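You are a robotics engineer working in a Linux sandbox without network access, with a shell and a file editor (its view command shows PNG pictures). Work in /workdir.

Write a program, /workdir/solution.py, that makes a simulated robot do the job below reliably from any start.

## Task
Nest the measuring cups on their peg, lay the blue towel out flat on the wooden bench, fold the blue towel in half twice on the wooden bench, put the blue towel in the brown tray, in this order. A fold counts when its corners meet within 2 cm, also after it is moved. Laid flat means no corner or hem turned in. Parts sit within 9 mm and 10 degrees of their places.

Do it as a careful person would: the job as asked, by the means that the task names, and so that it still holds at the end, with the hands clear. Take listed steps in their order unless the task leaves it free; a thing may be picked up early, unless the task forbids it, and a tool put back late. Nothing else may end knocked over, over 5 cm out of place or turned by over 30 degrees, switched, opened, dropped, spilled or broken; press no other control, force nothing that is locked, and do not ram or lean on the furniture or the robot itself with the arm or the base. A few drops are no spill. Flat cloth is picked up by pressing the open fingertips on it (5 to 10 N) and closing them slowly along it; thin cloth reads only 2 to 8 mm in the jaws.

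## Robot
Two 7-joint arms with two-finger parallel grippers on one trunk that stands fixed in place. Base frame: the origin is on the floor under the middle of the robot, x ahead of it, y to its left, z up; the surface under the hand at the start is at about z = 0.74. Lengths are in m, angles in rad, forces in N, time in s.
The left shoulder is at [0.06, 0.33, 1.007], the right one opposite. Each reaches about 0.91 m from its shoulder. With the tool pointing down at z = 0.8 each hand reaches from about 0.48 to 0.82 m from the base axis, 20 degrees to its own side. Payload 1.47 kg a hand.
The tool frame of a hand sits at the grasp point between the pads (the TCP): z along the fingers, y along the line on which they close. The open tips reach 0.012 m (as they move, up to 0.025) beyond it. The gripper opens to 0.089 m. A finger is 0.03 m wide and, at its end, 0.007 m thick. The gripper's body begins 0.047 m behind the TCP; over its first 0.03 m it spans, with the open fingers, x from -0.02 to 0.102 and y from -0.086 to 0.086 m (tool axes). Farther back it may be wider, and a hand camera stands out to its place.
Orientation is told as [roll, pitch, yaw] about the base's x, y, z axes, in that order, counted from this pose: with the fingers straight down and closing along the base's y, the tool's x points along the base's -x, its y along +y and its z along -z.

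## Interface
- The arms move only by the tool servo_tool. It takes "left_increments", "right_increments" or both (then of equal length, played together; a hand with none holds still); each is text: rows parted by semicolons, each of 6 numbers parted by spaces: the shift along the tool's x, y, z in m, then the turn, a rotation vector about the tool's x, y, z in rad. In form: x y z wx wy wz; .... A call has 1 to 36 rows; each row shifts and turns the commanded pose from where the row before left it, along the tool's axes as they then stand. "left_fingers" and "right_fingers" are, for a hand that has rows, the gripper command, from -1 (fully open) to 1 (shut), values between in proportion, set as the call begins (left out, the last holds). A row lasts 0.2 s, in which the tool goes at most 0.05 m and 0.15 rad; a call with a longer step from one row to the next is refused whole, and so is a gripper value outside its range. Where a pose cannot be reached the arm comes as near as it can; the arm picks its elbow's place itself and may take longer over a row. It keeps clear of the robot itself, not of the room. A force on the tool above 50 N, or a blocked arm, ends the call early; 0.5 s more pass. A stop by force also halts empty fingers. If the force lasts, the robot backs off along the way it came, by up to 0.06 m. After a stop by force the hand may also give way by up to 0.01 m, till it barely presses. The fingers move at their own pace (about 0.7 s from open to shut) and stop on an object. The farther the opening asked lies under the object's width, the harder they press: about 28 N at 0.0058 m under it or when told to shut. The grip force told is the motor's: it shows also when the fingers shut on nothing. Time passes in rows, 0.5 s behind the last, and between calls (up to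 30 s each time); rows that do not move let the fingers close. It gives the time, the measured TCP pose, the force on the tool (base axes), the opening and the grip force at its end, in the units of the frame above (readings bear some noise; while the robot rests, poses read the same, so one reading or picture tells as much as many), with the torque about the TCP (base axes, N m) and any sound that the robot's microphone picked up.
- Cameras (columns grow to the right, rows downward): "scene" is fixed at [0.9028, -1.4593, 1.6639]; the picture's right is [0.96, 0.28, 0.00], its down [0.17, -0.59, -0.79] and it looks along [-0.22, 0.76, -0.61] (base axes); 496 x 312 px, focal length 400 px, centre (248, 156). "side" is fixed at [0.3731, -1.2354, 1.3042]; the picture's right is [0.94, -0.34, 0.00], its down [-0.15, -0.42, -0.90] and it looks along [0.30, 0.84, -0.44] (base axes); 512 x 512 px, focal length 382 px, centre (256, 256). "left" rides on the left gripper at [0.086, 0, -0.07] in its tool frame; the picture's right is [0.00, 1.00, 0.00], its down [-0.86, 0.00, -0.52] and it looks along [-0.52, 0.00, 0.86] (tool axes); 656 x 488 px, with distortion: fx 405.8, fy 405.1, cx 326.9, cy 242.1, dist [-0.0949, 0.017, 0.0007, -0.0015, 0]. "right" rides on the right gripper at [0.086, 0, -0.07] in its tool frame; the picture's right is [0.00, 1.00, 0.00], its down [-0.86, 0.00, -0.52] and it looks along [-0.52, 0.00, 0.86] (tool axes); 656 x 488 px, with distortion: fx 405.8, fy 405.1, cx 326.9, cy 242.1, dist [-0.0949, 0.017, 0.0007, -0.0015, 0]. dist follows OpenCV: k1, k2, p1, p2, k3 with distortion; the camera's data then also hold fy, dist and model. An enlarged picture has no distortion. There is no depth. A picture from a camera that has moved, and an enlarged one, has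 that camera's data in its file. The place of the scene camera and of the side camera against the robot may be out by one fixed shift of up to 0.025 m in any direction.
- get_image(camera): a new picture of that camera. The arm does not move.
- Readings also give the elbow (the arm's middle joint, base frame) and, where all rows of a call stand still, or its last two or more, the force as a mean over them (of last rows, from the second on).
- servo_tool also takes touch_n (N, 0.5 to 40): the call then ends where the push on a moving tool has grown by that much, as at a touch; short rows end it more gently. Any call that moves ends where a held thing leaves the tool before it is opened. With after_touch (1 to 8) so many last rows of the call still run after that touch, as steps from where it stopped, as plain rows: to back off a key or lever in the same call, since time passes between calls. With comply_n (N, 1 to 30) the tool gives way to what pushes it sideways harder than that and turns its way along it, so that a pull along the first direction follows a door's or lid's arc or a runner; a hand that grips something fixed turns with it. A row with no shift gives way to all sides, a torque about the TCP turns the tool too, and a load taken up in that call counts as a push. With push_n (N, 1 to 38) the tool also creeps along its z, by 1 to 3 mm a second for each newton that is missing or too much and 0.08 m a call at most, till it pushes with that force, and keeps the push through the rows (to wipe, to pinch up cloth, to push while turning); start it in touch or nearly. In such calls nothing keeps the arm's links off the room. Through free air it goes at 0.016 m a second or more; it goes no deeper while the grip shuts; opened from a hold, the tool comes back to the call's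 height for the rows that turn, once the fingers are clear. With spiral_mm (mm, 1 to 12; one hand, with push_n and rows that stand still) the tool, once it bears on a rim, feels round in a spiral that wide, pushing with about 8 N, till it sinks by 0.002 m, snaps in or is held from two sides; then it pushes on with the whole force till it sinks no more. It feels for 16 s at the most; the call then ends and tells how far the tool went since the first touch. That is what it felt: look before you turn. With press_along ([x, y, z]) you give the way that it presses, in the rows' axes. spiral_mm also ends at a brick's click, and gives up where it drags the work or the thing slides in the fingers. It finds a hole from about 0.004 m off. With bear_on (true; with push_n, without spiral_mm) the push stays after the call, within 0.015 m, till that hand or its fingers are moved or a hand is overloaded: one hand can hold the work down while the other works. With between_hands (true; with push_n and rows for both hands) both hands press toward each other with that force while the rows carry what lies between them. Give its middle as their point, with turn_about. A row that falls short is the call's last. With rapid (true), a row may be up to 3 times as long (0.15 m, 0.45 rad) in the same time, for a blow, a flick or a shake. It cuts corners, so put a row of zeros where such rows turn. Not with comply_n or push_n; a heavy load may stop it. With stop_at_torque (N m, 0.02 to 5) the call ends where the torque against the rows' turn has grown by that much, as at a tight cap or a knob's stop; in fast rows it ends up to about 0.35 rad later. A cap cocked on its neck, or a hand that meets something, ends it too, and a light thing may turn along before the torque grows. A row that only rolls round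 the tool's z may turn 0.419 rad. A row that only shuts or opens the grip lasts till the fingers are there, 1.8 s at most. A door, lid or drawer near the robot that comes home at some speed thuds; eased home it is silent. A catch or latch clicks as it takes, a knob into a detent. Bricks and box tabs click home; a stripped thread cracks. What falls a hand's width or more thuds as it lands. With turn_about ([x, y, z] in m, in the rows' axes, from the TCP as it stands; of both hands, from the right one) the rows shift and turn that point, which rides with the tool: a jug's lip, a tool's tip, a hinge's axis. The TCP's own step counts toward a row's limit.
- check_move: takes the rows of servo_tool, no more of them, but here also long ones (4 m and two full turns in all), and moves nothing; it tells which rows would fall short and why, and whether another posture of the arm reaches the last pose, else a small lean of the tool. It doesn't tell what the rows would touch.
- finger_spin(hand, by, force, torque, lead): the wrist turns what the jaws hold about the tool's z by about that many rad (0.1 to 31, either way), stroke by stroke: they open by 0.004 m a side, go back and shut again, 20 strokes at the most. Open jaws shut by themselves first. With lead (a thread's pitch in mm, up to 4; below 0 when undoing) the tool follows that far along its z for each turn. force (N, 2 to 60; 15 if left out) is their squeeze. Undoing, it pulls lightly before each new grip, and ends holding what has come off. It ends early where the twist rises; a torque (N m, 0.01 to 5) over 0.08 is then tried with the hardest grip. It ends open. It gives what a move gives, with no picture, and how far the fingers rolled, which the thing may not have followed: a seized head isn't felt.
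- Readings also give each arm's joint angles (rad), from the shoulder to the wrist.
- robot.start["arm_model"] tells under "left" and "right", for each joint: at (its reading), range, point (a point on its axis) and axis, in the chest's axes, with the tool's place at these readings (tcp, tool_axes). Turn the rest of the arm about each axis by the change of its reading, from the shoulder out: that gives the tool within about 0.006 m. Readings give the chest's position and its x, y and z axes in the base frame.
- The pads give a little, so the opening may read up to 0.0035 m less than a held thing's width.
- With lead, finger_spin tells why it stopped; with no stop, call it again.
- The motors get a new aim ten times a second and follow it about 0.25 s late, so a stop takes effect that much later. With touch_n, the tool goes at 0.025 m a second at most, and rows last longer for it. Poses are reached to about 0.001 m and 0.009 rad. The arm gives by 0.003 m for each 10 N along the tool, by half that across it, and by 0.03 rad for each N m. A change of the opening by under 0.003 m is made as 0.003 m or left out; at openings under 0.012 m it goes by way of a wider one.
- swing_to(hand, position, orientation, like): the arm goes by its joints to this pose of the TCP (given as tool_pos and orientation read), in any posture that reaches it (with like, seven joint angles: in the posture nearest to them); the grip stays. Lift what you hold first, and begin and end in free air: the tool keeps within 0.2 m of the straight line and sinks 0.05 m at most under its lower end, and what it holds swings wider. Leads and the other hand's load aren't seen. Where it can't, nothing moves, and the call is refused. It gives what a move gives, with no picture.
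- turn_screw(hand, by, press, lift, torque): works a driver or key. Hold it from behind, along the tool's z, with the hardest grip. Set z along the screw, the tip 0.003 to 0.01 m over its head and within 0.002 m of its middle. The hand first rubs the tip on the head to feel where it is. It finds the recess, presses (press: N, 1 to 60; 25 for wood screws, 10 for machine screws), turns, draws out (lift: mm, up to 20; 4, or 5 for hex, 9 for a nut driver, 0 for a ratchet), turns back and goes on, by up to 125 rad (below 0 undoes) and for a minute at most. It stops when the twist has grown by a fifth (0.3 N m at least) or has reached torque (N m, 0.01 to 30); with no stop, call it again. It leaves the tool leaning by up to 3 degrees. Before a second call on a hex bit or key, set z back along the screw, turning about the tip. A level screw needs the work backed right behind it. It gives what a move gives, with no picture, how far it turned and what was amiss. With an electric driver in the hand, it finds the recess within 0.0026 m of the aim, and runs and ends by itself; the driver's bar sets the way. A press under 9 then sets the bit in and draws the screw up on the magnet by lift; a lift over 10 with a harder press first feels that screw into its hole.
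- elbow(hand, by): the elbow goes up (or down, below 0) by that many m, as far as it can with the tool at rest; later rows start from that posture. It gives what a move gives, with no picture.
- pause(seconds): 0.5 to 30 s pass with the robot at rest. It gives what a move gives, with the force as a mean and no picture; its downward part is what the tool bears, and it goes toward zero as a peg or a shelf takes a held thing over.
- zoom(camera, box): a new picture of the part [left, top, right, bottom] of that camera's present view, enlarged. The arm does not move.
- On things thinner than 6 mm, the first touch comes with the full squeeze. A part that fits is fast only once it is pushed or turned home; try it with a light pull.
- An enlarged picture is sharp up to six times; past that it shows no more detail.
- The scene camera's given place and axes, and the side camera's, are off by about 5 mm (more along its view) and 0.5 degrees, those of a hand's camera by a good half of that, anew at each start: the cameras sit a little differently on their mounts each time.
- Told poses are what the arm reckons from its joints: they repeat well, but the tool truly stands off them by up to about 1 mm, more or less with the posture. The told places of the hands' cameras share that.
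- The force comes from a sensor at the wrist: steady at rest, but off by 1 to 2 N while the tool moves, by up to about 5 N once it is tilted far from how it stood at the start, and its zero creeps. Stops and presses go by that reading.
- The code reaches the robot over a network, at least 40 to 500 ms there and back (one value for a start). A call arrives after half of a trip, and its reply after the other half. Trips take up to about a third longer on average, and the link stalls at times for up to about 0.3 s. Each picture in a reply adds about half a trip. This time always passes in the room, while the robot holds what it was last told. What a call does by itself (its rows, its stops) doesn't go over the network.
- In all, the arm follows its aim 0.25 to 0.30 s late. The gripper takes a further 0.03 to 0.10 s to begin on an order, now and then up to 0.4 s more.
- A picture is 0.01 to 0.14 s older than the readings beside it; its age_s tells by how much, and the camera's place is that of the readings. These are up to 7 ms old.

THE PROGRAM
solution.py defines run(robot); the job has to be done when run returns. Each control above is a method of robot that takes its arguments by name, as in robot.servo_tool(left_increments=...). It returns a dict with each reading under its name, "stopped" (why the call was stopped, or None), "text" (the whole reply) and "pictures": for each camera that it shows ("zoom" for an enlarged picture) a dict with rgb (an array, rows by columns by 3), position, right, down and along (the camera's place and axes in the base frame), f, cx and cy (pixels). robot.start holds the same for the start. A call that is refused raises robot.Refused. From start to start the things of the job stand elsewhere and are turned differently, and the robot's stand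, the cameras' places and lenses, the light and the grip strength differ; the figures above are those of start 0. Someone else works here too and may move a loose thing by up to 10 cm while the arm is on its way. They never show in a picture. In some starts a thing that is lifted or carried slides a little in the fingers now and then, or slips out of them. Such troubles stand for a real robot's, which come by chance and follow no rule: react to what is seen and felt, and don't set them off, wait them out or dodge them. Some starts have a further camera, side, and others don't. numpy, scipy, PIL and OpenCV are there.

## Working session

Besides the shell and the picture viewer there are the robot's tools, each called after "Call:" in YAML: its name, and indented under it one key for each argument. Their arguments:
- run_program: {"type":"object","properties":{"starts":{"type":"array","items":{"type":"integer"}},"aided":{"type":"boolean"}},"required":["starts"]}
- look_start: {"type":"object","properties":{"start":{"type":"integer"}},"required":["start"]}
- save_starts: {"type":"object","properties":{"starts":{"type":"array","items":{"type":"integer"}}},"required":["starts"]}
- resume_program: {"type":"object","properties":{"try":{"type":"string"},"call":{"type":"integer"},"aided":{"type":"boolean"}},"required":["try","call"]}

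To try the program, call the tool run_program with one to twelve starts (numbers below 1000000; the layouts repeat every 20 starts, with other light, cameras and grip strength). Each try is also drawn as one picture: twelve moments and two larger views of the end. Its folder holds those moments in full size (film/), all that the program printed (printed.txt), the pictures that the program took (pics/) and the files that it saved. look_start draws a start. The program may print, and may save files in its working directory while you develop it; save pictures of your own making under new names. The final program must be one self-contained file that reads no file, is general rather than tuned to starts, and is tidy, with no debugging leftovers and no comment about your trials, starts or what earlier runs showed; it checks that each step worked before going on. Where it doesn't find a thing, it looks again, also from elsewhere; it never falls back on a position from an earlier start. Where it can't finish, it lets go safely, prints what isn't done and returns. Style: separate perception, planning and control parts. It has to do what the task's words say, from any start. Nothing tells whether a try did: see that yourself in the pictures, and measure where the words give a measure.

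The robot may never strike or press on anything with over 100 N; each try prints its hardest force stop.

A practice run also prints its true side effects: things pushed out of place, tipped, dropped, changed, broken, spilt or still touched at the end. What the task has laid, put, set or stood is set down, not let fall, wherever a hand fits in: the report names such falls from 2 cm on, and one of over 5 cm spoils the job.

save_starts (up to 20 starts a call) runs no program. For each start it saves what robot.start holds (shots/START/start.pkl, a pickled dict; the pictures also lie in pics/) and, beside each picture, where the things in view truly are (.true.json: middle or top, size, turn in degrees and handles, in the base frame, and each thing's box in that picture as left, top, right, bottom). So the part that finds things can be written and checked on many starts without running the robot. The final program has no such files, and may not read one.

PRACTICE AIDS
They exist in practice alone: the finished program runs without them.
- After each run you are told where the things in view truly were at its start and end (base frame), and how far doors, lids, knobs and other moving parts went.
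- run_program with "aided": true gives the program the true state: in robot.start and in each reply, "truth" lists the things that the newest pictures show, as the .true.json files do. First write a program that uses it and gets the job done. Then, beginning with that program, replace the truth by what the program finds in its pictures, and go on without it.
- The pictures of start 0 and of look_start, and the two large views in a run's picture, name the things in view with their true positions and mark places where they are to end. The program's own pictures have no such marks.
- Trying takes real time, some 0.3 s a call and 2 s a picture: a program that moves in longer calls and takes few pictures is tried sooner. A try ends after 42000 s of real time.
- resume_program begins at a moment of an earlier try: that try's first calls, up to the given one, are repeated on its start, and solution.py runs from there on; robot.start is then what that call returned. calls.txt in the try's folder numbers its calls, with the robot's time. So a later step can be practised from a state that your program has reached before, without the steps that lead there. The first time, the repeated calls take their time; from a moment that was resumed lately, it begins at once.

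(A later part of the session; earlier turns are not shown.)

```bash
cd /workdir && cat src/00* src/20*
```

```text
"""Nest the measuring cups, lay the towel flat, fold it twice and put it in the tray."""
from functools import cached_property, lru_cache
from itertools import combinations, product

import cv2
import numpy as np
from scipy.spatial.transform import Rotation

HANDS = ("left", "right")
SIDE = {"left": 1.0, "right": -1.0}
OTHER = {"left": "right", "right": "left"}
UP = np.array([0.0, 0.0, 1.0])
BENCH_Z = 0.74

# ----------------------------------------------------------------------------
# Geometry
# ----------------------------------------------------------------------------
FINGERS_DOWN = np.diag([-1.0, 1.0, -1.0])


def unit(v):
    v = np.asarray(v, float)
    return v / max(np.linalg.norm(v), 1e-12)


def wrap(angle):
    return (angle + np.pi) % (2 * np.pi) - np.pi


def heading(v):
    return float(np.arctan2(v[1], v[0]))


def direction(angle):
    return np.array([np.cos(angle), np.sin(angle)])


def normal(v):
    """The plane vector turned a quarter turn counterclockwise."""
    return np.array([-v[1], v[0]])


def at_height(xy, z):
    return np.array([xy[0], xy[1], z])


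def turn(vector):
    return cv2.Rodrigues(np.asarray(vector, float))[0]


def turn_vector(matrix):
    return Rotation.from_matrix(matrix).as_rotvec()


def tool_axes(yaw, lean=(0.0, 0.0)):
    """Fingers down at this yaw, then swung toward the plane vector lean by its length (rad)."""
    return turn([lean[1], -lean[0], 0.0]) @ turn([0.0, 0.0, yaw]) @ FINGERS_DOWN


class Pose:
    """A place and axes (the columns of a rotation); a * b is b, given in the frame a."""

    def __init__(self, place=(0.0, 0.0, 0.0), axes=np.eye(3)):
        self.place, self.axes = np.array(place, float), np.array(axes, float)

    def __mul__(self, other):
        return Pose(self.apply(other.place), self.axes @ other.axes)

    def apply(self, points):
        return np.asarray(points) @ self.axes.T + self.place

    def inverse(self):
        return Pose(-self.place @ self.axes, self.axes.T)

    def moved(self, shift, twist=(0.0, 0.0, 0.0)):
        """Shifted and turned along the axes of the frame it is given in."""
        return Pose(self.place + shift, turn(twist) @ self.axes)

    def offset_from(self, other):
        """The shift and twist by which the other pose is moved onto this one."""
        return np.r_[self.place - other.place, turn_vector(self.axes @ other.axes.T)]

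    def toward(self, other, share):
        return self.moved(*(share * other.offset_from(self)).reshape(2, 3))

    def angle_to(self, other):
        return float(np.linalg.norm(turn_vector(self.axes.T @ other.axes)))

    def distance_to(self, other):
        return float(np.linalg.norm(self.place - other.place))


def circle(radius, z, x=0.0, count=64):
    angles = np.arange(count) * 2 * np.pi / count
    return np.c_[x + radius * np.cos(angles), radius * np.sin(angles), np.full(count, z)]


def box(xs, ys, zs):
    return np.array([[x, y, z] for x in xs for y in ys for z in zs], float)


# ----------------------------------------------------------------------------
# The hand, in its tool frame
# ----------------------------------------------------------------------------
FULL_OPENING = 0.0888
ARM_RADIUS = 0.06
BALL = np.r_[circle(1.08, 0.0, count=8), circle(0.76, 0.76, count=8), circle(0.76, -0.76, count=8), [UP, -UP]]
HAND_BALLS = np.array([[0.086, 0, -0.07, 0.032]] + [[0, side * 0.03, z, radius] for side in (1, -1) for z, radius in
                                                    ((-0.015, 0.03), (-0.075, 0.042), (-0.125, 0.042))])
CAMERA = Pose([0.0863, 0.0, -0.0704], turn([0, -0.5434, 0]) @ turn([0, 0, np.pi / 2]))


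def tip_reach(opening):
    """How far the fingertips stand beyond the TCP; they swing on links as they close."""
    return float(np.interp(opening, [0.0, 0.02, 0.05, 0.07, FULL_OPENING], [0.0275, 0.027, 0.024, 0.0195, 0.0125]))


def finger_parts(opening):
    """The two fingers with their links, each as the corner points of a convex body."""
    tip, pad = tip_reach(opening), opening / 2
    finger = np.r_[box((-0.016, 0.016), (pad, pad + 0.009), (tip + 0.001,)),
                   box((-0.017, 0.017), (pad, pad + 0.013), (tip - 0.04,))]
    link = box((-0.019, 0.019), (pad - 0.002, pad + 0.035), (tip - 0.038, tip - 0.075))
    return [part * [1, side, 1] for part in (finger, link) for side in (1, -1)]


def hand_parts(opening):
    """The fingers, the gripper's body and the camera with its stalk."""
    return finger_parts(opening) + [box((-0.04, 0.04), (-0.066, 0.066), (-0.06, -0.15)),
                                    np.r_[box((0.066, 0.106), (-0.022, 0.022), (-0.052, -0.088)),
                                          box((0.03,), (-0.01, 0.01), (-0.115, -0.13))]]


# ----------------------------------------------------------------------------
# Perception: pictures and colours
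# ----------------------------------------------------------------------------
# Each colour is a line in the plane of log(red / green) and log(blue / green), counted from the bench's wood.
SHADES = {
    "wood": [(-0.04, 0.12), (0.02, -0.14)],
    "grey": [(-0.30, 0.45), (-0.285, 0.41)],
    "white": [(-0.21, 0.36), (-0.12, 0.22)],
    "teal": [(-0.5, 0.39), (-2.0, 0.24)],
    "yellow": [(-0.04, -0.28), (0.16, -2.0)],
    "pink": [(0.0, 0.44), (1.2, 0.65)],
    "orange": [(0.2, 0.0), (0.3, -0.4), (0.9, -2.0)],
    "brown": [(0.0, 0.26), (0.1, 0.2), (0.16, 0.1)],
    "blue": [(-0.38, 0.62), (-0.8, 0.95)],
}
SHADE_STEP, SHADE_SPAN = 0.01, 2.0


@lru_cache(maxsize=None)
def shade_distances(name):
    """For every hue of the table, how far it lies from this colour's line."""
    steps = np.arange(-SHADE_SPAN, SHADE_SPAN, SHADE_STEP)
    hues, line = np.dstack(np.meshgrid(steps, steps)), np.array(SHADES[name])
    distances = []
    for a, b in zip(line[:-1], line[1:]):
        share = np.clip((hues - a) @ (b - a) / ((b - a) @ (b - a)), 0, 1)
        distances.append(np.linalg.norm(hues - a - share[..., None] * (b - a), axis=-1))
    return np.min(distances, 0).astype(np.float32)


@lru_cache(maxsize=None)
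def shade_table(names):
    """For every hue of the table, from 0 to 1, how much nearer it is to one of these colours than to the rest."""
    own = np.min([shade_distances(name) for name in names], 0)
    rest = np.min([shade_distances(name) for name in SHADES if name not in names], 0)
    return np.clip(0.5 + 1.0 * (rest - own) / (rest + own + 0.01), 0, 1)


def sample(image, pixels):
    """The image's values at a table of pixels."""
    return cv2.remap(image, pixels.astype(np.float32), None, cv2.INTER_LINEAR, borderMode=cv2.BORDER_REPLICATE)


class Camera:
    """A lens at a pose, whose axes are the picture's right, its down and the way it looks."""

    def __init__(self, picture, pose):
        self.pose = pose
        self.focal = np.array([picture["f"], picture.get("fy", picture["f"])])
        self.centre = np.array([picture["cx"], picture["cy"]]) - 0.5
        self.dist = np.array(picture.get("dist", np.zeros(5)), float)
        self.size = np.array(picture["rgb"].shape[1::-1])

    def _distort(self, ideal):
        k1, k2, p1, p2, k3 = self.dist
        x, y = ideal[..., 0], ideal[..., 1]
        r2 = np.minimum(x * x + y * y, 2.0)
        gain = 1 + r2 * (k1 + r2 * (k2 + r2 * k3))
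        return np.stack([x * gain + 2 * p1 * x * y + p2 * (r2 + 2 * x * x),
                         y * gain + 2 * p2 * x * y + p1 * (r2 + 2 * y * y)], -1)

    def flatten(self, points):
        """Points as an ideal camera of focal length 1 would see them."""
        local = (np.asarray(points) - self.pose.place) @ self.pose.axes
        return local[..., :2] / np.maximum(local[..., 2:], 5e-3)

    def project(self, points):
        return self._distort(self.flatten(points)) * self.focal + self.centre

    def rays(self, pixels):
        seen = (np.asarray(pixels, float) - self.centre) / self.focal
        ideal = seen.copy()
        for _ in range(6):
            ideal += seen - self._distort(ideal)
        return np.concatenate([ideal, np.ones_like(ideal[..., :1])], -1) @ self.pose.axes.T

    def on_plane(self, pixels, z):
        rays = self.rays(pixels)
        return self.pose.place + rays * ((z - self.pose.place[2]) / np.minimum(rays[..., 2:], -1e-3))

    def paint(self, parts):
        """The mask of the pixels that these convex bodies cover."""
        mask = np.zeros(self.size[::-1], np.uint8)
        for part in parts:
            corners = np.clip(self.project(part), -5000, 5000).round().astype(np.int32)
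            cv2.fillConvexPoly(mask, cv2.convexHull(corners), 1)
        return mask


def told_pose(picture):
    return Pose(picture["position"], np.array([picture["right"], picture["down"], picture["along"]]).T)


class View(Camera):
    """One picture: its hues counted from the wood's, and the part of it that the robot does not hide."""

    def __init__(self, picture, mount=Pose(), wood=None, hiding=()):
        self.told = told_pose(picture)
        super().__init__(picture, self.told * mount)
        self.rgb = cv2.GaussianBlur(picture["rgb"].astype(np.float32), (0, 0), 0.8)
        logs = np.log(self.rgb + 4)
        self.hues = logs[..., ::2] - logs[..., 1:2]
        self.free = np.ones(self.size[::-1], np.uint8)
        self.hide(hiding)
        self.wood = self._commonest_warm_hue() if wood is None else wood
        self.hues -= self.wood
        self._likeness = {}

    def hide(self, parts):
        self.free &= 1 - cv2.dilate(self.paint(parts), np.ones((7, 7), np.uint8))

    def _commonest_warm_hue(self):
        lit = self.rgb[..., 1] > 0.5 * np.percentile(self.rgb[..., 1], 90)
        hues = self.hues[lit & (self.free > 0) & (self.hues[..., 0] - self.hues[..., 1] > 0.25)][::5]
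        if not len(hues):
            return np.array([0.19, -0.43], np.float32)
        wood = np.median(hues, 0)
        for spread in (0.25, 0.15, 0.1):
            gaps = np.linalg.norm(hues - wood, axis=1)
            wood = np.median(hues[gaps <= max(spread, gaps.min())], 0)
        return wood

    def likeness(self, *names):
        """From 0 to 1, how much each pixel looks like one of these colours."""
        if names not in self._likeness:
            self._likeness[names] = sample(shade_table(names), (self.hues + SHADE_SPAN) / SHADE_STEP)
        return self._likeness[names]

    def shows(self, pixels):
        inside = np.all((pixels >= 2) & (pixels < self.size - 3), axis=-1)
        index = np.clip(pixels, 0, self.size - 1).astype(int)
        return inside & (self.free[index[..., 1], index[..., 0]] > 0)


# ----------------------------------------------------------------------------
# Perception: fitting a shape to the edges in pictures
# ----------------------------------------------------------------------------
def profiles(image, pixels, normals, reach, step):
    """The image's values along short lines through the pixels, and the offsets at which they are taken."""
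    offsets = np.arange(-round(reach / step), round(reach / step) + 1) * step
    return sample(image, pixels[:, None] + offsets[:, None] * normals[:, None]), offsets


def peaks(strength, offsets):
    """Where each row of strength is greatest, between the samples, and how great it is there."""
    rows = np.arange(len(strength))
    best = np.clip(strength.argmax(1), 1, len(offsets) - 2)
    before, at, after = (strength[rows, best + k] for k in (-1, 0, 1))
    part = np.clip(0.5 * (before - after) / np.minimum(before - 2 * at + after, -1e-9), -1, 1)
    return offsets[best] + part * (offsets[1] - offsets[0]), at


def normals_of(camera, points, tangents):
    along = camera.project(points + 1e-4 * tangents) - camera.project(points)
    return np.c_[along[:, 1], -along[:, 0]] / np.maximum(np.linalg.norm(along, axis=1, keepdims=True), 1e-12)


class Sighting:
    """Points of a thing, in its own frame, and the edges at which a camera sees them."""

    def __init__(self, camera, points, pixels, normals, weights):
        self.camera, self.points, self.pixels, self.normals, self.weights = camera, points, pixels, normals, weights

    def misses(self, pose):
        return ((self.camera.project(pose.apply(self.points)) - self.pixels) * self.normals).sum(1)


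def least_misses(misses, weights, tolerance, values, slack):
    """The values, kept within slack of zero, that make the misses least; misses far past the tolerance count little."""
    for _ in range(3):
        miss = misses(values)
        slopes = np.array([misses(values + step) - miss for step in 1e-6 * np.eye(len(values))]).T / 1e-6
        pull = weights / (tolerance ** 2 + miss ** 2)
        values = values - np.linalg.solve((slopes.T * pull) @ slopes + np.diag(slack ** -2.0),
                                          slopes.T @ (pull * miss) + values / slack ** 2)
    return values


def adjust(pose, sightings, tolerance, anchor, slack):
    """Moves a pose so that its points fall on the edges seen, while it keeps within slack of the anchor."""
    def misses(values):
        moved = anchor.moved(values[:3], values[3:])
        return np.concatenate([sighting.misses(moved) for sighting in sightings])

    values = least_misses(misses, np.concatenate([sighting.weights for sighting in sightings]), tolerance,
                          pose.offset_from(anchor), slack)
    return anchor.moved(values[:3], values[3:])


def finger_edges():
    """Points and tangents of the straight outlines of the open fingers; the finger lies to the tangent's left."""
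    pad = FULL_OPENING / 2
    lines = [((0.0128, pad + 0.0035, 0.0132), (0.0128, pad + 0.008, 0.0132), 4),
             ((-0.011, pad, 0.0113), (0.011, pad, 0.0113), 12),
             ((-0.0149, pad, -0.019), (-0.0149, pad, 0.007), 14),
             ((0.0128, pad + 0.0089, 0.011), (0.0128, pad + 0.0089, -0.003), 8),
             ((0.0128, pad + 0.01, -0.009), (0.0128, pad + 0.01, -0.025), 8)]
    points = np.concatenate([np.linspace(start, end, count) for start, end, count in lines])
    tangents = np.concatenate([np.tile(unit(np.subtract(end, start)), (count, 1)) for start, end, count in lines])
    return np.r_[points, points * [1, -1, 1]], np.r_[tangents, tangents * [-1, 1, -1]]


class Mount:
    """How a hand's camera sits off its told pose, found from things of known shape in its pictures."""

    SLACK = np.array([0.003, 0.003, 0.005, 0.003, 0.003, 0.003])

    def __init__(self, pictures, tools):
        """The pictures show the wide open fingers; tools are the hand's poses as they were taken."""
        grey = np.mean([picture["rgb"].mean(2) for picture in pictures], 0).astype(np.float32)
        grey, self.camera = cv2.GaussianBlur(grey, (0, 0), 0.8), Camera(pictures[0], Pose())
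        points, tangents = finger_edges()
        points = np.mean([(told_pose(picture).inverse() * tool).apply(points) for picture, tool in zip(pictures, tools)], 0)
        self.error = Pose()
        for reach in (30, 22, 12, 6, 3, 2):
            pixels = self.camera.project(self.error.apply(points))
            normals = normals_of(self.camera, self.error.apply(points), tangents @ CAMERA.axes)
            values, offsets = profiles(grey, pixels, normals, reach, 0.5)
            offset, rise = peaks(np.gradient(values, axis=1), offsets)
            weights = 0.25 * np.clip(rise / 8, 0, 1) ** 2 * (pixels[:, 1] < self.camera.size[1] - 4)
            self.fingers = Sighting(self.camera, points, pixels + offset[:, None] * normals, normals, weights)
            self.error = adjust(self.error, [self.fingers], max(0.8, reach / 6), Pose(), self.SLACK)

    @property
    def pose(self):
        return self.error.inverse()

    def refine(self, things, tolerance):
        """Fits the mount along with the poses of things, each given as (pose, anchor, slack, sightings)."""
        def poses(values):
            return [anchor.moved(part[:3], part[3:]) for anchor, part in zip(anchors, values.reshape(-1, 6))]

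        def misses(values):
            error, *moved = poses(values)
            return np.concatenate([self.fingers.misses(error)] + [
                sighting.misses(sighting.camera.pose * error * sighting.camera.told.inverse() * pose)
                for pose, thing in zip(moved, things) for sighting in thing[3]])

        unknowns = [(self.error, Pose(), self.SLACK)] + [thing[:3] for thing in things]
        anchors = [anchor for _, anchor, _ in unknowns]
        weights = [self.fingers.weights] + [0.25 * sighting.weights for thing in things for sighting in thing[3]]
        self.error, *moved = poses(least_misses(
            misses, np.concatenate(weights), tolerance,
            np.concatenate([pose.offset_from(anchor) for pose, anchor, _ in unknowns]),
            np.concatenate([slack for _, _, slack in unknowns])))
        return moved
```

```bash
cd /workdir && cat src/30* src/35* src/37*
```

```text
# ----------------------------------------------------------------------------
# Perception: cups. A cup's own frame lies in the middle of its mouth, x along the handle, z up.
# ----------------------------------------------------------------------------
CUP_RADIUS = {"teal": 0.0519, "yellow": 0.0449, "pink": 0.0381, "orange": 0.0314, "white": 0.0257}
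PEG_CUP, *INNER_CUPS = CUP_RADIUS
CUP_HEIGHT = 0.040
HANDLE_END, HANDLE_HALF, HANDLE_TOP, HANDLE_UNDER = 0.1035, 0.0099, -0.0004, -0.004
HOLE_X, HOLE_RADIUS = 0.092, 0.006
PEG_RADIUS, PEG_HEIGHT = 0.004, 0.024
BOARD_THICK = 0.012
SEEN = 0.55  # the share of its outline from which a cup counts as seen
# How far a fit may stray from its first guess: along x, y, z (m) and about them (rad).
FREE = np.array([0.03, 0.03, 0.03, 0.3, 0.3, 0.3])
UPRIGHT = np.array([0.03, 0.03, 0.03, 0.002, 0.002, 0.3])
NEAR = np.array([0.01, 0.01, 0.004, 0.03, 0.05, 0.1])


@lru_cache(maxsize=None)
def cup_parts(name, nested=False):
    """The convex parts of a cup, each as its corner points: body, handle and, on the biggest, the peg.

    Of a nested cup only what shows is given: the body and peg of the biggest, the rim and handle of the others.
    """
    wall = [(0.0005, 0.0), (0.0, -0.0005), (0.001, -0.036), (0.0022, -0.0388), (0.005, -CUP_HEIGHT)]
    if nested and name != PEG_CUP:
        wall = wall[:2] + [(0.0002, -0.008)]
    body = np.concatenate([circle(CUP_RADIUS[name] - inset, z) for inset, z in wall])
    handle = box((CUP_RADIUS[name] - 0.002, HANDLE_END), (-HANDLE_HALF, HANDLE_HALF), (HANDLE_TOP, HANDLE_UNDER))
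    if name != PEG_CUP:
        return [body, handle]
    peg = [(PEG_RADIUS, 0.008 * nested), (PEG_RADIUS, PEG_HEIGHT - 0.0043), (0.0012, PEG_HEIGHT)]
    return [body] + [handle] * (not nested) + [np.concatenate([circle(radius, z, HOLE_X, 12) for radius, z in peg])]


def hull_of(camera, pose, part):
    """The corners of a convex part that make its outline in a camera, in order, and where the camera sees them."""
    flat = camera.flatten(pose.apply(part)) * camera.focal[0]
    order = cv2.convexHull(flat.astype(np.float32), returnPoints=False)[:, 0]
    return part[np.r_[order, order[0]]], flat[np.r_[order, order[0]]]


def depth_within(flat, ring):
    """How many pixels deep each point lies in a convex ring."""
    sides = np.diff(ring, axis=0)
    outward = np.c_[sides[:, 1], -sides[:, 0]] / np.maximum(np.linalg.norm(sides, axis=1, keepdims=True), 1e-9)
    return ((ring[:-1] * outward).sum(1) - flat @ outward.T).min(1)


def outline(camera, pose, parts, holes=(), spacing=4.0):
    """Points and tangents, in the thing's frame, along its outline as a camera sees it.

    The holes are the two mouths of one bore; what shows through both is not part of the thing.
    """
    hulls = [hull_of(camera, pose, part) for part in list(parts) + list(holes)]
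    all_points, all_tangents = [], []
    for index, (corners, ring) in enumerate(hulls):
        way = np.r_[0, np.cumsum(np.linalg.norm(np.diff(ring, axis=0), axis=1))]
        stops = np.linspace(0, way[-1], int(np.clip(way[-1] / spacing, 12, 160)), endpoint=False)
        side = np.searchsorted(way, stops, side="right") - 1
        tangents = corners[side + 1] - corners[side]
        points = corners[side] + tangents * ((stops - way[side]) / (way[side + 1] - way[side]))[:, None]
        flat = camera.flatten(pose.apply(points)) * camera.focal[0]
        is_hole = index >= len(parts)
        keep = np.ones(len(points), bool)
        for other, (_, other_ring) in enumerate(hulls):
            if other >= len(parts) and is_hole and other != index:
                keep &= depth_within(flat, other_ring) > 0
            elif other < len(parts) and other != index and not (is_hole and other == 1):
                keep &= depth_within(flat, other_ring) < -2
        tangents /= np.linalg.norm(tangents, axis=1, keepdims=True)
        all_points.append(points[keep])
        all_tangents.append(-tangents[keep] if is_hole else tangents[keep])
    return np.concatenate(all_points), np.concatenate(all_tangents)


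def colour_edges(view, name, pixels, normals, reach):
    """Along each normal: the offset at which a colour ends, and from 0 to 1 how clearly it does."""
    values, offsets = profiles(view.likeness(name), pixels, normals, reach + 3, 1.0)
    sums = np.cumsum(values, axis=1)
    fall = (2 * sums[:, 3:-3] - sums[:, :-6] - sums[:, 6:]) / 3
    offsets = offsets[3:-3] + 0.5
    offset, clarity = peaks(fall * (1 - 0.3 * (offsets / reach) ** 2), offsets)
    return offset, np.clip(clarity, 0, 1)


def sharp_edges(view, pixels, normals, reach):
    """Along each normal: the offset at which the picture changes fastest, and from 0 to 1 how clear that is."""
    values, offsets = profiles(view.rgb, pixels, normals, reach + 0.5, 0.5)
    change = np.linalg.norm(np.gradient(values, axis=1), axis=2)
    offset, steepest = peaks(change, offsets)
    return offset, np.clip(steepest / 4, 0, 1) * (np.abs(offset) < reach)


class Cup:
    """A cup found in pictures: its pose, and the share of its outline that the pictures bear out."""

    def __init__(self, name, pose, share=0.0):
        self.name, self.pose, self.share = name, pose, share

    @property
    def tilt(self):
        return float(np.arccos(np.clip(self.pose.axes[2, 2], -1, 1)))

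    def parts(self):
        return [self.pose.apply(part) for part in cup_parts(self.name)]


def sight_cup(view, name, pose, reach, sharp, nested=False):
    with_hole = sharp and name != PEG_CUP and not nested
    holes = [circle(HOLE_RADIUS, z, HOLE_X, 24) for z in (HANDLE_TOP, HANDLE_UNDER)] * with_hole
    points, tangents = outline(view, pose, cup_parts(name, nested), holes)
    pixels = view.project(pose.apply(points))
    shown = view.shows(pixels)
    points, tangents, pixels = points[shown], tangents[shown], pixels[shown]
    if not len(points):
        return Sighting(view, points, pixels, pixels, np.zeros(0))
    normals = normals_of(view, pose.apply(points), tangents @ pose.axes.T)
    offset, weights = colour_edges(view, name, pixels, normals, max(reach, 3))
    if sharp:
        offset, clarity = sharp_edges(view, pixels, normals, reach)
        weights = clarity * np.clip(0.2 * (not nested) + 2 * weights, 0, 1)
    return Sighting(view, points, pixels + offset[:, None] * normals, normals, weights)


def borne_out(name, pose, views, nested=False):
    """The share of a cup's outline at this pose that the views show where it should be."""
    sightings = [sight_cup(view, name, pose, 5, False, nested) for view in views]
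    agree = np.concatenate([(sighting.weights > 0.3) & (np.abs(sighting.misses(pose)) < 2.5) for sighting in sightings])
    return agree.sum() / max(len(agree), 40)


def fit_cup(name, pose, views, reaches=(12, 8, 5, 3), slack=FREE, sharp=True, nested=False):
    """Fits a cup's pose to its outline in the views, first by its colour and then by the sharp edges."""
    anchor = pose
    for reach, by_sharp in [(reach, False) for reach in reaches] + [(2, True), (1.5, True)] * sharp:
        sightings = [sight_cup(view, name, pose, reach, by_sharp, nested) for view in views]
        pose = adjust(pose, sightings, 0.4 if by_sharp else reach / 3, anchor, slack)
    return Cup(name, pose, borne_out(name, pose, views, nested))


def levelled(pose):
    return Pose(pose.place, turn([0, 0, heading(pose.axes[:, 0])]))


def fit_peg_cup(pose, view, inner):
    """Fits the biggest cup, which stands level with the inner cups in it, near where it was seen before."""
    view.hide([cup.pose.apply(cup_parts(cup.name, True)[0]) for cup in inner])
    return fit_cup(PEG_CUP, levelled(pose), [view], slack=UPRIGHT, nested=bool(inner))


def peg_shows(view, peg_cup):
    """Whether the peg's tip is in plain sight, with no handle lying on it."""
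    tip = peg_cup.pose.apply(circle(0.0015, PEG_HEIGHT - 0.003, HOLE_X, 8))
    return sample(view.likeness(PEG_CUP), view.project(tip)[None]).mean() > 0.5


def refine_mount(mount, views, cups):
    """Corrects a camera's mount until the cups agree in all its views."""
    poses = [cup.pose for cup in cups]
    holds = [(levelled(cup.pose), UPRIGHT) if cup.tilt < 0.16 else (cup.pose, FREE) for cup in cups]
    for reach, sharp in ((8, False), (4, False), (2, True), (1.5, True), (1.5, True)):
        poses = mount.refine([(pose, *hold, [sight_cup(view, cup.name, pose, reach, sharp) for view in views])
                              for cup, pose, hold in zip(cups, poses, holds)], 0.5 if sharp else reach / 3)
        for view in views:
            view.pose = view.told * mount.pose


def cup_spots(view, name):
    """Where on the bench a patch of a cup's colour is about as wide as its body."""
    mask = cv2.morphologyEx(((view.likeness(name) > 0.5) & (view.free > 0)).astype(np.uint8), cv2.MORPH_CLOSE,
                            np.ones((5, 5), np.uint8))
    depth = cv2.distanceTransform(cv2.copyMakeBorder(mask, 1, 1, 1, 1, cv2.BORDER_CONSTANT), cv2.DIST_L2, 5)[1:-1, 1:-1]
    count, labels, stats, _ = cv2.connectedComponentsWithStats((depth > 4).astype(np.uint8))
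    spots = []
    for label in 1 + np.argsort(-stats[1:, cv2.CC_STAT_AREA])[:12]:
        patch = depth * (labels == label)
        spot = view.on_plane(np.argwhere(patch > 0.85 * patch.max()).mean(0)[::-1], BENCH_Z + 0.03)
        width = patch.max() * ((spot - view.pose.place) @ view.pose.axes[:, 2]) / view.focal[0]
        if 0.45 < width / CUP_RADIUS[name] < 1.4 and 0.15 < spot[0] < 1.0 and abs(spot[1]) < 0.8:
            spots.append(spot)
    return spots


def cup_guesses(name, spot, views):
    """The likeliest poses of a cup about a spot, for each way in which it can rest, the best first."""
    lying = np.arcsin((CUP_RADIUS[name] - HANDLE_HALF) / HANDLE_END)
    rests = [np.eye(3), turn([0, 0.3, 0]), turn([np.pi, 0, 0]),
             turn([0, lying, 0]) @ turn([np.pi / 2, 0, 0]), turn([0, lying, 0]) @ turn([-np.pi / 2, 0, 0])]
    handle = np.linspace((CUP_RADIUS[name] + 0.012, 0, 0), (HANDLE_END - 0.003, 0, 0), 12)
    guesses = []
    for index, rest in enumerate(rests):
        poses = [Pose(spot, turn([0, 0, yaw]) @ rest) * Pose([0, 0, CUP_HEIGHT / 2]) for yaw in np.arange(0, 6.28, 0.07)]
        lines = np.array([pose.apply(handle) for pose in poses])
        beside = np.array([np.cross(pose.axes[:, 0], UP) for pose in poses])[:, None] * 0.022
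        scores = np.zeros(len(poses))
        for view in views:
            for shift, weight in ((0, 1.0), (beside, -0.5), (-beside, -0.5)):
                pixels = view.project(lines + shift)
                scores += weight * (sample(view.likeness(name), pixels) * view.shows(pixels)).mean(1)
        scores = np.convolve(np.r_[scores[-1], scores, scores[0]], [0.3, 0.4, 0.3], "valid")
        guesses.append((scores.max() * (1.0 if index < 2 else 0.8), poses[int(scores.argmax())]))
    return sorted(guesses, key=lambda guess: -guess[0])


def find_cup(name, views):
    """The cup of this colour as the views show it, or None."""
    spots = []
    for spot in (spot for view in views for spot in cup_spots(view, name)):
        near = [group for group in spots if np.linalg.norm(group[0] - spot) < 0.03]
        near[0].append(spot) if near else spots.append([spot])
    guesses = [guess for group in spots for guess in cup_guesses(name, np.mean(group, 0), views)]
    best, best_worth = None, 0.55
    for _, pose in sorted(guesses, key=lambda guess: -guess[0])[:8]:
        cup = fit_cup(name, pose, views, sharp=False)
        lowest = min(part[:, 2].min() for part in cup.parts())
        worth = cup.share - 0.1 * (cup.tilt > 2.0)
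        if -0.016 < lowest - BENCH_Z < 0.05 and worth > best_worth:
            best, best_worth = cup, worth
        if best_worth > 0.9:
            break
    return best


# ----------------------------------------------------------------------------
# Perception: the bench from above
# ----------------------------------------------------------------------------
BOARD_SIZE, TRAY_SIZE, TRAY_HEIGHT, TRAY_FLOOR = (0.36, 0.23), (0.29, 0.225), 0.035, 0.006


class Grid:
    """A level map of the bench: rows run along x and columns along y."""

    def __init__(self, step, low=(0.1, -0.8), high=(1.1, 0.75)):
        self.step, self.low = step, np.array(low)
        self.xy = np.dstack(np.meshgrid(*(np.arange(a, b, step) for a, b in zip(low, high)), indexing="ij"))

    def cells(self, xy):
        """Plane points as (column, row)."""
        return ((np.asarray(xy)[..., :2] - self.low) / self.step)[..., ::-1]

    def points(self, cells):
        return np.asarray(cells, float)[..., ::-1] * self.step + self.low

    def likeness(self, views, z, *colours):
        """For each group of colours, the mean likeness of the cells at this height; then how many views show them."""
        points = np.dstack([self.xy, np.full(self.xy.shape[:2], z)])
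        sums, count = np.zeros((len(colours),) + points.shape[:2], np.float32), np.zeros(points.shape[:2], np.float32)
        for view in views:
            pixels = view.project(points)
            shown = view.shows(pixels) & ((points - view.pose.place) @ view.pose.axes[:, 2] > 0.05)
            sums += [sample(view.likeness(*names), pixels) * shown for names in colours]
            count += shown
        return (*(sums / np.maximum(count, 1)), count)


class Rectangle:
    """A rectangle in the plane: its middle, the heading of its first side, and the lengths of both."""

    def __init__(self, middle, angle, size):
        self.middle, self.angle, self.size = np.array(middle[:2], float), float(angle), np.array(size, float)
        self.axes = np.array([direction(angle), normal(direction(angle))])

    def local(self, points):
        return (np.asarray(points)[..., :2] - self.middle) @ self.axes.T

    def at(self, local):
        return self.middle + np.asarray(local) @ self.axes

    def corners(self):
        return self.at(np.array([[1, 1], [-1, 1], [-1, -1], [1, -1]]) * self.size / 2)

    def border(self):
        return np.linspace(self.corners(), np.roll(self.corners(), 1, 0), 12, endpoint=False).reshape(-1, 2)

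    def gap(self, points):
        """How far each point lies outside; below zero inside."""
        beyond = np.abs(self.local(points)) - self.size / 2
        return np.linalg.norm(np.maximum(beyond, 0), axis=-1) + np.minimum(beyond.max(-1), 0)


def best_rectangle(grid, worth, size, angles):
    """The rectangle of this size that holds the most worth, and its mean worth."""
    best, side = (None, -np.inf), int(np.hypot(*worth.shape))
    for angle in angles:
        frame = Rectangle(grid.xy.mean((0, 1)), angle, size)
        to_cells = np.c_[frame.axes.T[::-1], grid.cells(frame.at(np.full(2, -side / 2 * grid.step)))]
        turned = cv2.warpAffine(worth.astype(np.float32), to_cells, (side, side), flags=cv2.INTER_LINEAR | cv2.WARP_INVERSE_MAP)
        _, mean, _, cell = cv2.minMaxLoc(cv2.blur(turned, tuple(int(length / grid.step / 2) * 2 + 1 for length in size)))
        if mean > best[1]:
            best = Rectangle(frame.at((np.array(cell) - side / 2) * grid.step), angle, size), mean
    return best


def find_rectangle(views, colours, z, size):
    """A flat thing of known colours and size on the bench, or None."""
    grid = Grid(0.005)
    own, wood, count = grid.likeness(views, z, colours, ("wood",))
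    bare = cv2.morphologyEx((wood > 0.7).astype(np.uint8), cv2.MORPH_OPEN, np.ones((7, 7), np.uint8))
    bench = cv2.fillConvexPoly(bare.copy(), cv2.convexHull(cv2.findNonZero(bare)), 1) if bare.any() else bare
    worth = np.where(bench, own - 0.3 - 0.7 * wood, -0.5) * (count > 0)
    coarse, mean = best_rectangle(grid, worth, size, np.arange(-np.pi / 2, np.pi / 2, 0.1))
    if mean < 0.08:
        return None
    grid = Grid(0.002, coarse.middle - 0.24, coarse.middle + 0.24)
    own, count = grid.likeness(views, z, colours)
    near = np.abs(coarse.gap(grid.xy)) < 0.03
    return best_rectangle(grid, (own - 0.5) * (count > 0) * near + 0.5 * (coarse.gap(grid.xy) <= -0.03), size,
                          coarse.angle + np.arange(-0.08, 0.09, 0.01))[0]


def find_board(views):
    return find_rectangle(views, ("grey", "white"), BENCH_Z + BOARD_THICK, BOARD_SIZE)


def find_tray(views):
    return find_rectangle(views, ("brown",), BENCH_Z + TRAY_HEIGHT, TRAY_SIZE)


def find_bench_edge(views):
    """How far ahead of the robot the bench begins."""
    grid = Grid(0.003, (0.12, -0.6), (0.42, 0.4))
    wood, count = grid.likeness(views, BENCH_Z, ("wood",))
    share = (wood > 0.6).sum(1) / np.maximum((count > 0).sum(1), 1)
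    step = [share[row:row + 6].min() - share[row - 6:row].mean() for row in range(6, len(share) - 6)]
    return float(grid.xy[6 + np.argmax(step), 0, 0])


# ----------------------------------------------------------------------------
# Perception: the towel
# ----------------------------------------------------------------------------
TOWEL_LENGTH, TOWEL_WIDTH, CLOTH_Z = 0.45, 0.336, BENCH_Z + 0.002
BLUE, PALE, BARE = range(3)
# The stripes run along the short edges; these are the bands on both sides of each of the two hems.
HEM_BANDS = {"blue": [(-0.015, 0.0, BARE), (0.0, 0.019, BLUE), (0.019, 0.041, PALE), (0.041, 0.063, PALE)],
             "white": [(-0.015, 0.0, BARE), (0.0, 0.021, PALE), (0.021, 0.0435, BLUE), (0.0435, 0.064, PALE)]}
SURE = 0.72  # the score from which a corner counts as recognised


class Corner:
    """A corner of the towel, with the ways along its long edge and along its hem, and how well it shows.

    Its place is where the two edges would meet; gap tells how much of the tip is curled or turned in.
    """

    def __init__(self, place, inward, along, hem=None, score=0.0, gap=0.0):
        self.place, self.inward, self.along, self.hem, self.score, self.gap = place, inward, along, hem, score, gap

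    def at(self, inward, along):
        return self.place + inward * self.inward + along * self.along


@lru_cache(maxsize=None)
def corner_patches(hem):
    """The patches of one colour along both edges of a corner, short of its tip, as (points, colour)."""
    def patch(inward, along):
        return np.dstack(np.meshgrid(np.linspace(*inward, 4), np.linspace(*along, 4))).reshape(-1, 2)

    patches = [(patch((near + 0.003, far - 0.003), along), colour) for near, far, colour in HEM_BANDS[hem]
               for along in ((0.04, 0.06), (0.07, 0.095))]
    patches += [(patch((0.047, 0.06), (0.002, 0.016)), PALE), (patch((0.035, 0.06), (-0.012, -0.002)), BARE),
                (patch((-0.012, 0.025), (-0.015, -0.006)), BARE)]
    return np.array([points for points, _ in patches]), np.array([colour for _, colour in patches])


class TowelMap:
    """The towel seen from above: the colours of the bench's cells and the towel's outline among them."""

    def __init__(self, views, scene):
        self.grid, self.views = Grid(0.002, (0.16, -0.76), (1.04, 0.5)), views
        blue, pale, count = self.grid.likeness(views, CLOTH_Z, ("blue",), ("white", "grey"))
        self.seen, possible = count > 0, scene.may_be_cloth(self.grid.xy)
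        blue, pale = blue * possible, pale * possible
        self.colours = np.dstack([blue, pale, np.clip(self.seen - blue - pale, 0, 1)]).astype(np.float32)
        cloth = cv2.morphologyEx((blue + pale > 0.5).astype(np.uint8), cv2.MORPH_OPEN, np.ones((3, 3), np.uint8))
        _, labels = cv2.connectedComponents(cloth)
        stripes = np.bincount(labels.ravel(), ((blue > 0.6) & (cloth > 0)).ravel())
        self.found = stripes.max() * self.grid.step ** 2 > 0.0008
        self.mask = np.zeros_like(cloth)
        if self.found:
            contour = max(cv2.findContours((labels == stripes.argmax()).astype(np.uint8), cv2.RETR_EXTERNAL,
                                           cv2.CHAIN_APPROX_NONE)[0], key=len)
            cv2.fillPoly(self.mask, [contour], 1)
            self.outline = self.grid.points(contour[:, 0])
            self.points = self.grid.xy[self.mask > 0]
            self.middle, self.area = self.points.mean(0), len(self.points) * self.grid.step ** 2

    def colours_at(self, points):
        cells = self.grid.cells(points)
        return sample(self.colours, cells.reshape(len(cells), -1, 2)).reshape(cells.shape[:-1] + (3,))

    def gap_to(self, point):
        return float(np.linalg.norm(self.outline - point, axis=1).min())

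    def covers(self, points):
        """For each point, from 0 to 1, whether it lies on the towel."""
        return sample(self.mask.astype(np.float32), self.grid.cells(points)[None])[0]

    def chord(self, start, end):
        """The length of the cloth on the line through two points."""
        way = unit(end - start)
        return 0.001 * float(self.covers(start + np.arange(-0.04, (end - start) @ way + 0.04, 0.001)[:, None] * way).sum())

    @cached_property
    def tips(self):
        """The points at which the outline juts out, the sharpest first, each with the way into the cloth."""
        radius, tips = 0.025, []
        near = [self.points[np.linalg.norm(self.points - point, axis=1) < radius] for point in self.outline[::2]]
        shares = np.array([len(points) for points in near]) * self.grid.step ** 2 / (np.pi * radius ** 2)
        for k in np.argsort(shares):
            point = self.outline[2 * k]
            if shares[k] < 0.46 and all(np.linalg.norm(point - other) > radius for other, _ in tips):
                tips.append((point, unit(near[k].mean(0) - point)))
        return tips

    def match_corner(self, guess, hem, reach, twist):
        """The corner with this hem that shows best within reach and twist of a guess."""
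        patches, colours = corner_patches(hem)
        shifts = np.dstack(np.meshgrid(*[np.linspace(-reach, reach, 7)] * 2)).reshape(-1, 2)
        frames = np.array([[guess.inward, guess.along] @ turn(-angle * UP)[:2, :2]
                           for angle in np.linspace(-twist, twist, 11)])
        points = guess.place + shifts[:, None, None, None] + (patches @ frames[:, None])
        shown = self.colours_at(points.reshape((-1,) + points.shape[2:])).mean(2)[:, np.arange(len(colours)), colours]
        best = (shown.mean(1) + 0.3 * shown.min(1)).argmax()
        place = guess.place + shifts[best // len(frames)]
        return Corner(place, *frames[best % len(frames)], hem, float(shown[best].min()), self.gap_to(place))

    @cached_property
    def corners(self):
        """The corners that are recognised at the tips of the outline, the best first."""
        found, corners = [], []
        for point, way in self.tips:
            edges = unit(way + normal(way)), unit(way - normal(way))
            for order, hem in product((1, -1), HEM_BANDS):
                corner = Corner(point - 0.006 * way, *edges[::order])
                for reach, twist in ((0.024, 0.55), (0.008, 0.12), (0.003, 0.04)):
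                    corner = self.match_corner(corner, hem, reach, twist)
                found.append(corner)
        for corner in sorted(found, key=lambda corner: 8 * corner.gap - corner.score):
            sure = corner.score > (SURE if corner.gap < 0.018 else 0.93) and corner.gap < 0.026
            if sure and all(np.linalg.norm(corner.place - other.place) > 0.035 for other in corners):
                corners.append(corner)
        return corners

    def traces(self, point):
        """The outline from near a point on, in both senses, each with 1 if the cloth lies to its left, else -1."""
        run = np.roll(self.outline, -np.linalg.norm(self.outline - point, axis=1).argmin(), 0)
        sense = np.sign(cv2.contourArea(run.astype(np.float32), oriented=True))
        return (run, sense), (run[::-1], -sense)

    def hidden(self):
        """The points of the outline beyond which the views show nothing."""
        beside = cv2.dilate((~self.seen).astype(np.uint8), np.ones((9, 9), np.uint8))
        return self.grid.xy[(beside > 0) & (self.mask > 0)]


class Quad:
    """The four straight edges that fit the towel's outline.

    The corners are the far left, near left, near right and far right one; the sides left, near, right and far.
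    """

    def __init__(self, towel):
        middle, size, angle = cv2.minAreaRect(towel.outline.astype(np.float32))
        turns = int(np.round(angle / 90))
        frame = Rectangle(middle, np.radians(angle - 90 * turns), np.roll(size, turns))
        local, lines = frame.local(towel.outline), []
        for axis, sign in ((0, 1), (1, 1), (0, -1), (1, -1)):
            edge = (np.abs(local[:, 1 - axis]) < 0.42 * frame.size[1 - axis]) & (sign * local[:, axis] > 0)
            points = towel.outline[edge] if edge.sum() > 5 else towel.outline
            line = cv2.fitLine(points.astype(np.float32), cv2.DIST_L1, 0, 1e-4, 1e-3).ravel()
            out = normal(line[:2]) * np.sign(sign * normal(line[:2]) @ frame.axes[axis])
            lines.append(np.r_[out, out @ line[2:] + towel.grid.step / 2])
        pairs = np.stack([lines, np.roll(lines, -1, 0)], 1)
        self.corners = np.array([np.linalg.lstsq(pair[:, :2], pair[:, 2], rcond=None)[0] for pair in pairs])
        self.sides = np.linalg.norm(self.corners - np.roll(self.corners, -1, 0), axis=1)
        self.middles = (self.corners + np.roll(self.corners, -1, 0)) / 2
        self.middle = self.corners.mean(0)
        self.gaps = np.array([towel.gap_to(corner) for corner in self.corners])
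        self.area = towel.area
        self.lengths = [towel.chord(*ends) for ends in np.linspace(self.corners[[0, 1]], self.corners[[3, 2]], 12)[1:-1]]
        self.widths = [towel.chord(*ends) for ends in np.linspace(self.corners[[0, 3]], self.corners[[1, 2]], 12)[1:-1]]

    def matches(self, length, width, under, over):
        """Whether it is a full rectangle of this length (outward from the robot) and width, within these margins."""
        excess = np.r_[np.subtract(self.lengths, length), np.subtract(self.widths, width)]
        return excess.min() > -under and excess.max() < over

    def hems(self):
        """The pairs of corners at the ends of those sides that are as long as a hem, the neatest first."""
        pairs = []
        for k in np.flatnonzero(np.abs(self.sides - TOWEL_WIDTH) < 0.03):
            ends = [(k, k - 1, (k + 1) % 4), ((k + 1) % 4, (k + 2) % 4, k)]
            pairs.append([Corner(self.corners[at], *(unit(self.corners[other] - self.corners[at]) for other in others),
                                 "any", 1.0, self.gaps[at]) for at, *others in ends])
        return sorted((pair for pair in pairs if max(corner.gap for corner in pair) < 0.026),
                      key=lambda pair: sum(corner.gap for corner in pair))


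def hem_pairs(corners):
    """The pairs of corners that may be the two ends of one hem."""
    for first, second in combinations(corners, 2):
        apart = second.place - first.place
        facing = min(first.along @ unit(apart), -second.along @ unit(apart)) > 0.8 and np.linalg.norm(apart) > 0.24
        clear = min(first.score, second.score) > 0.92 and max(first.gap, second.gap) < 0.008
        if first.hem == second.hem and np.linalg.norm(apart) < TOWEL_WIDTH + 0.015 and (facing or clear):
            yield first, second
```

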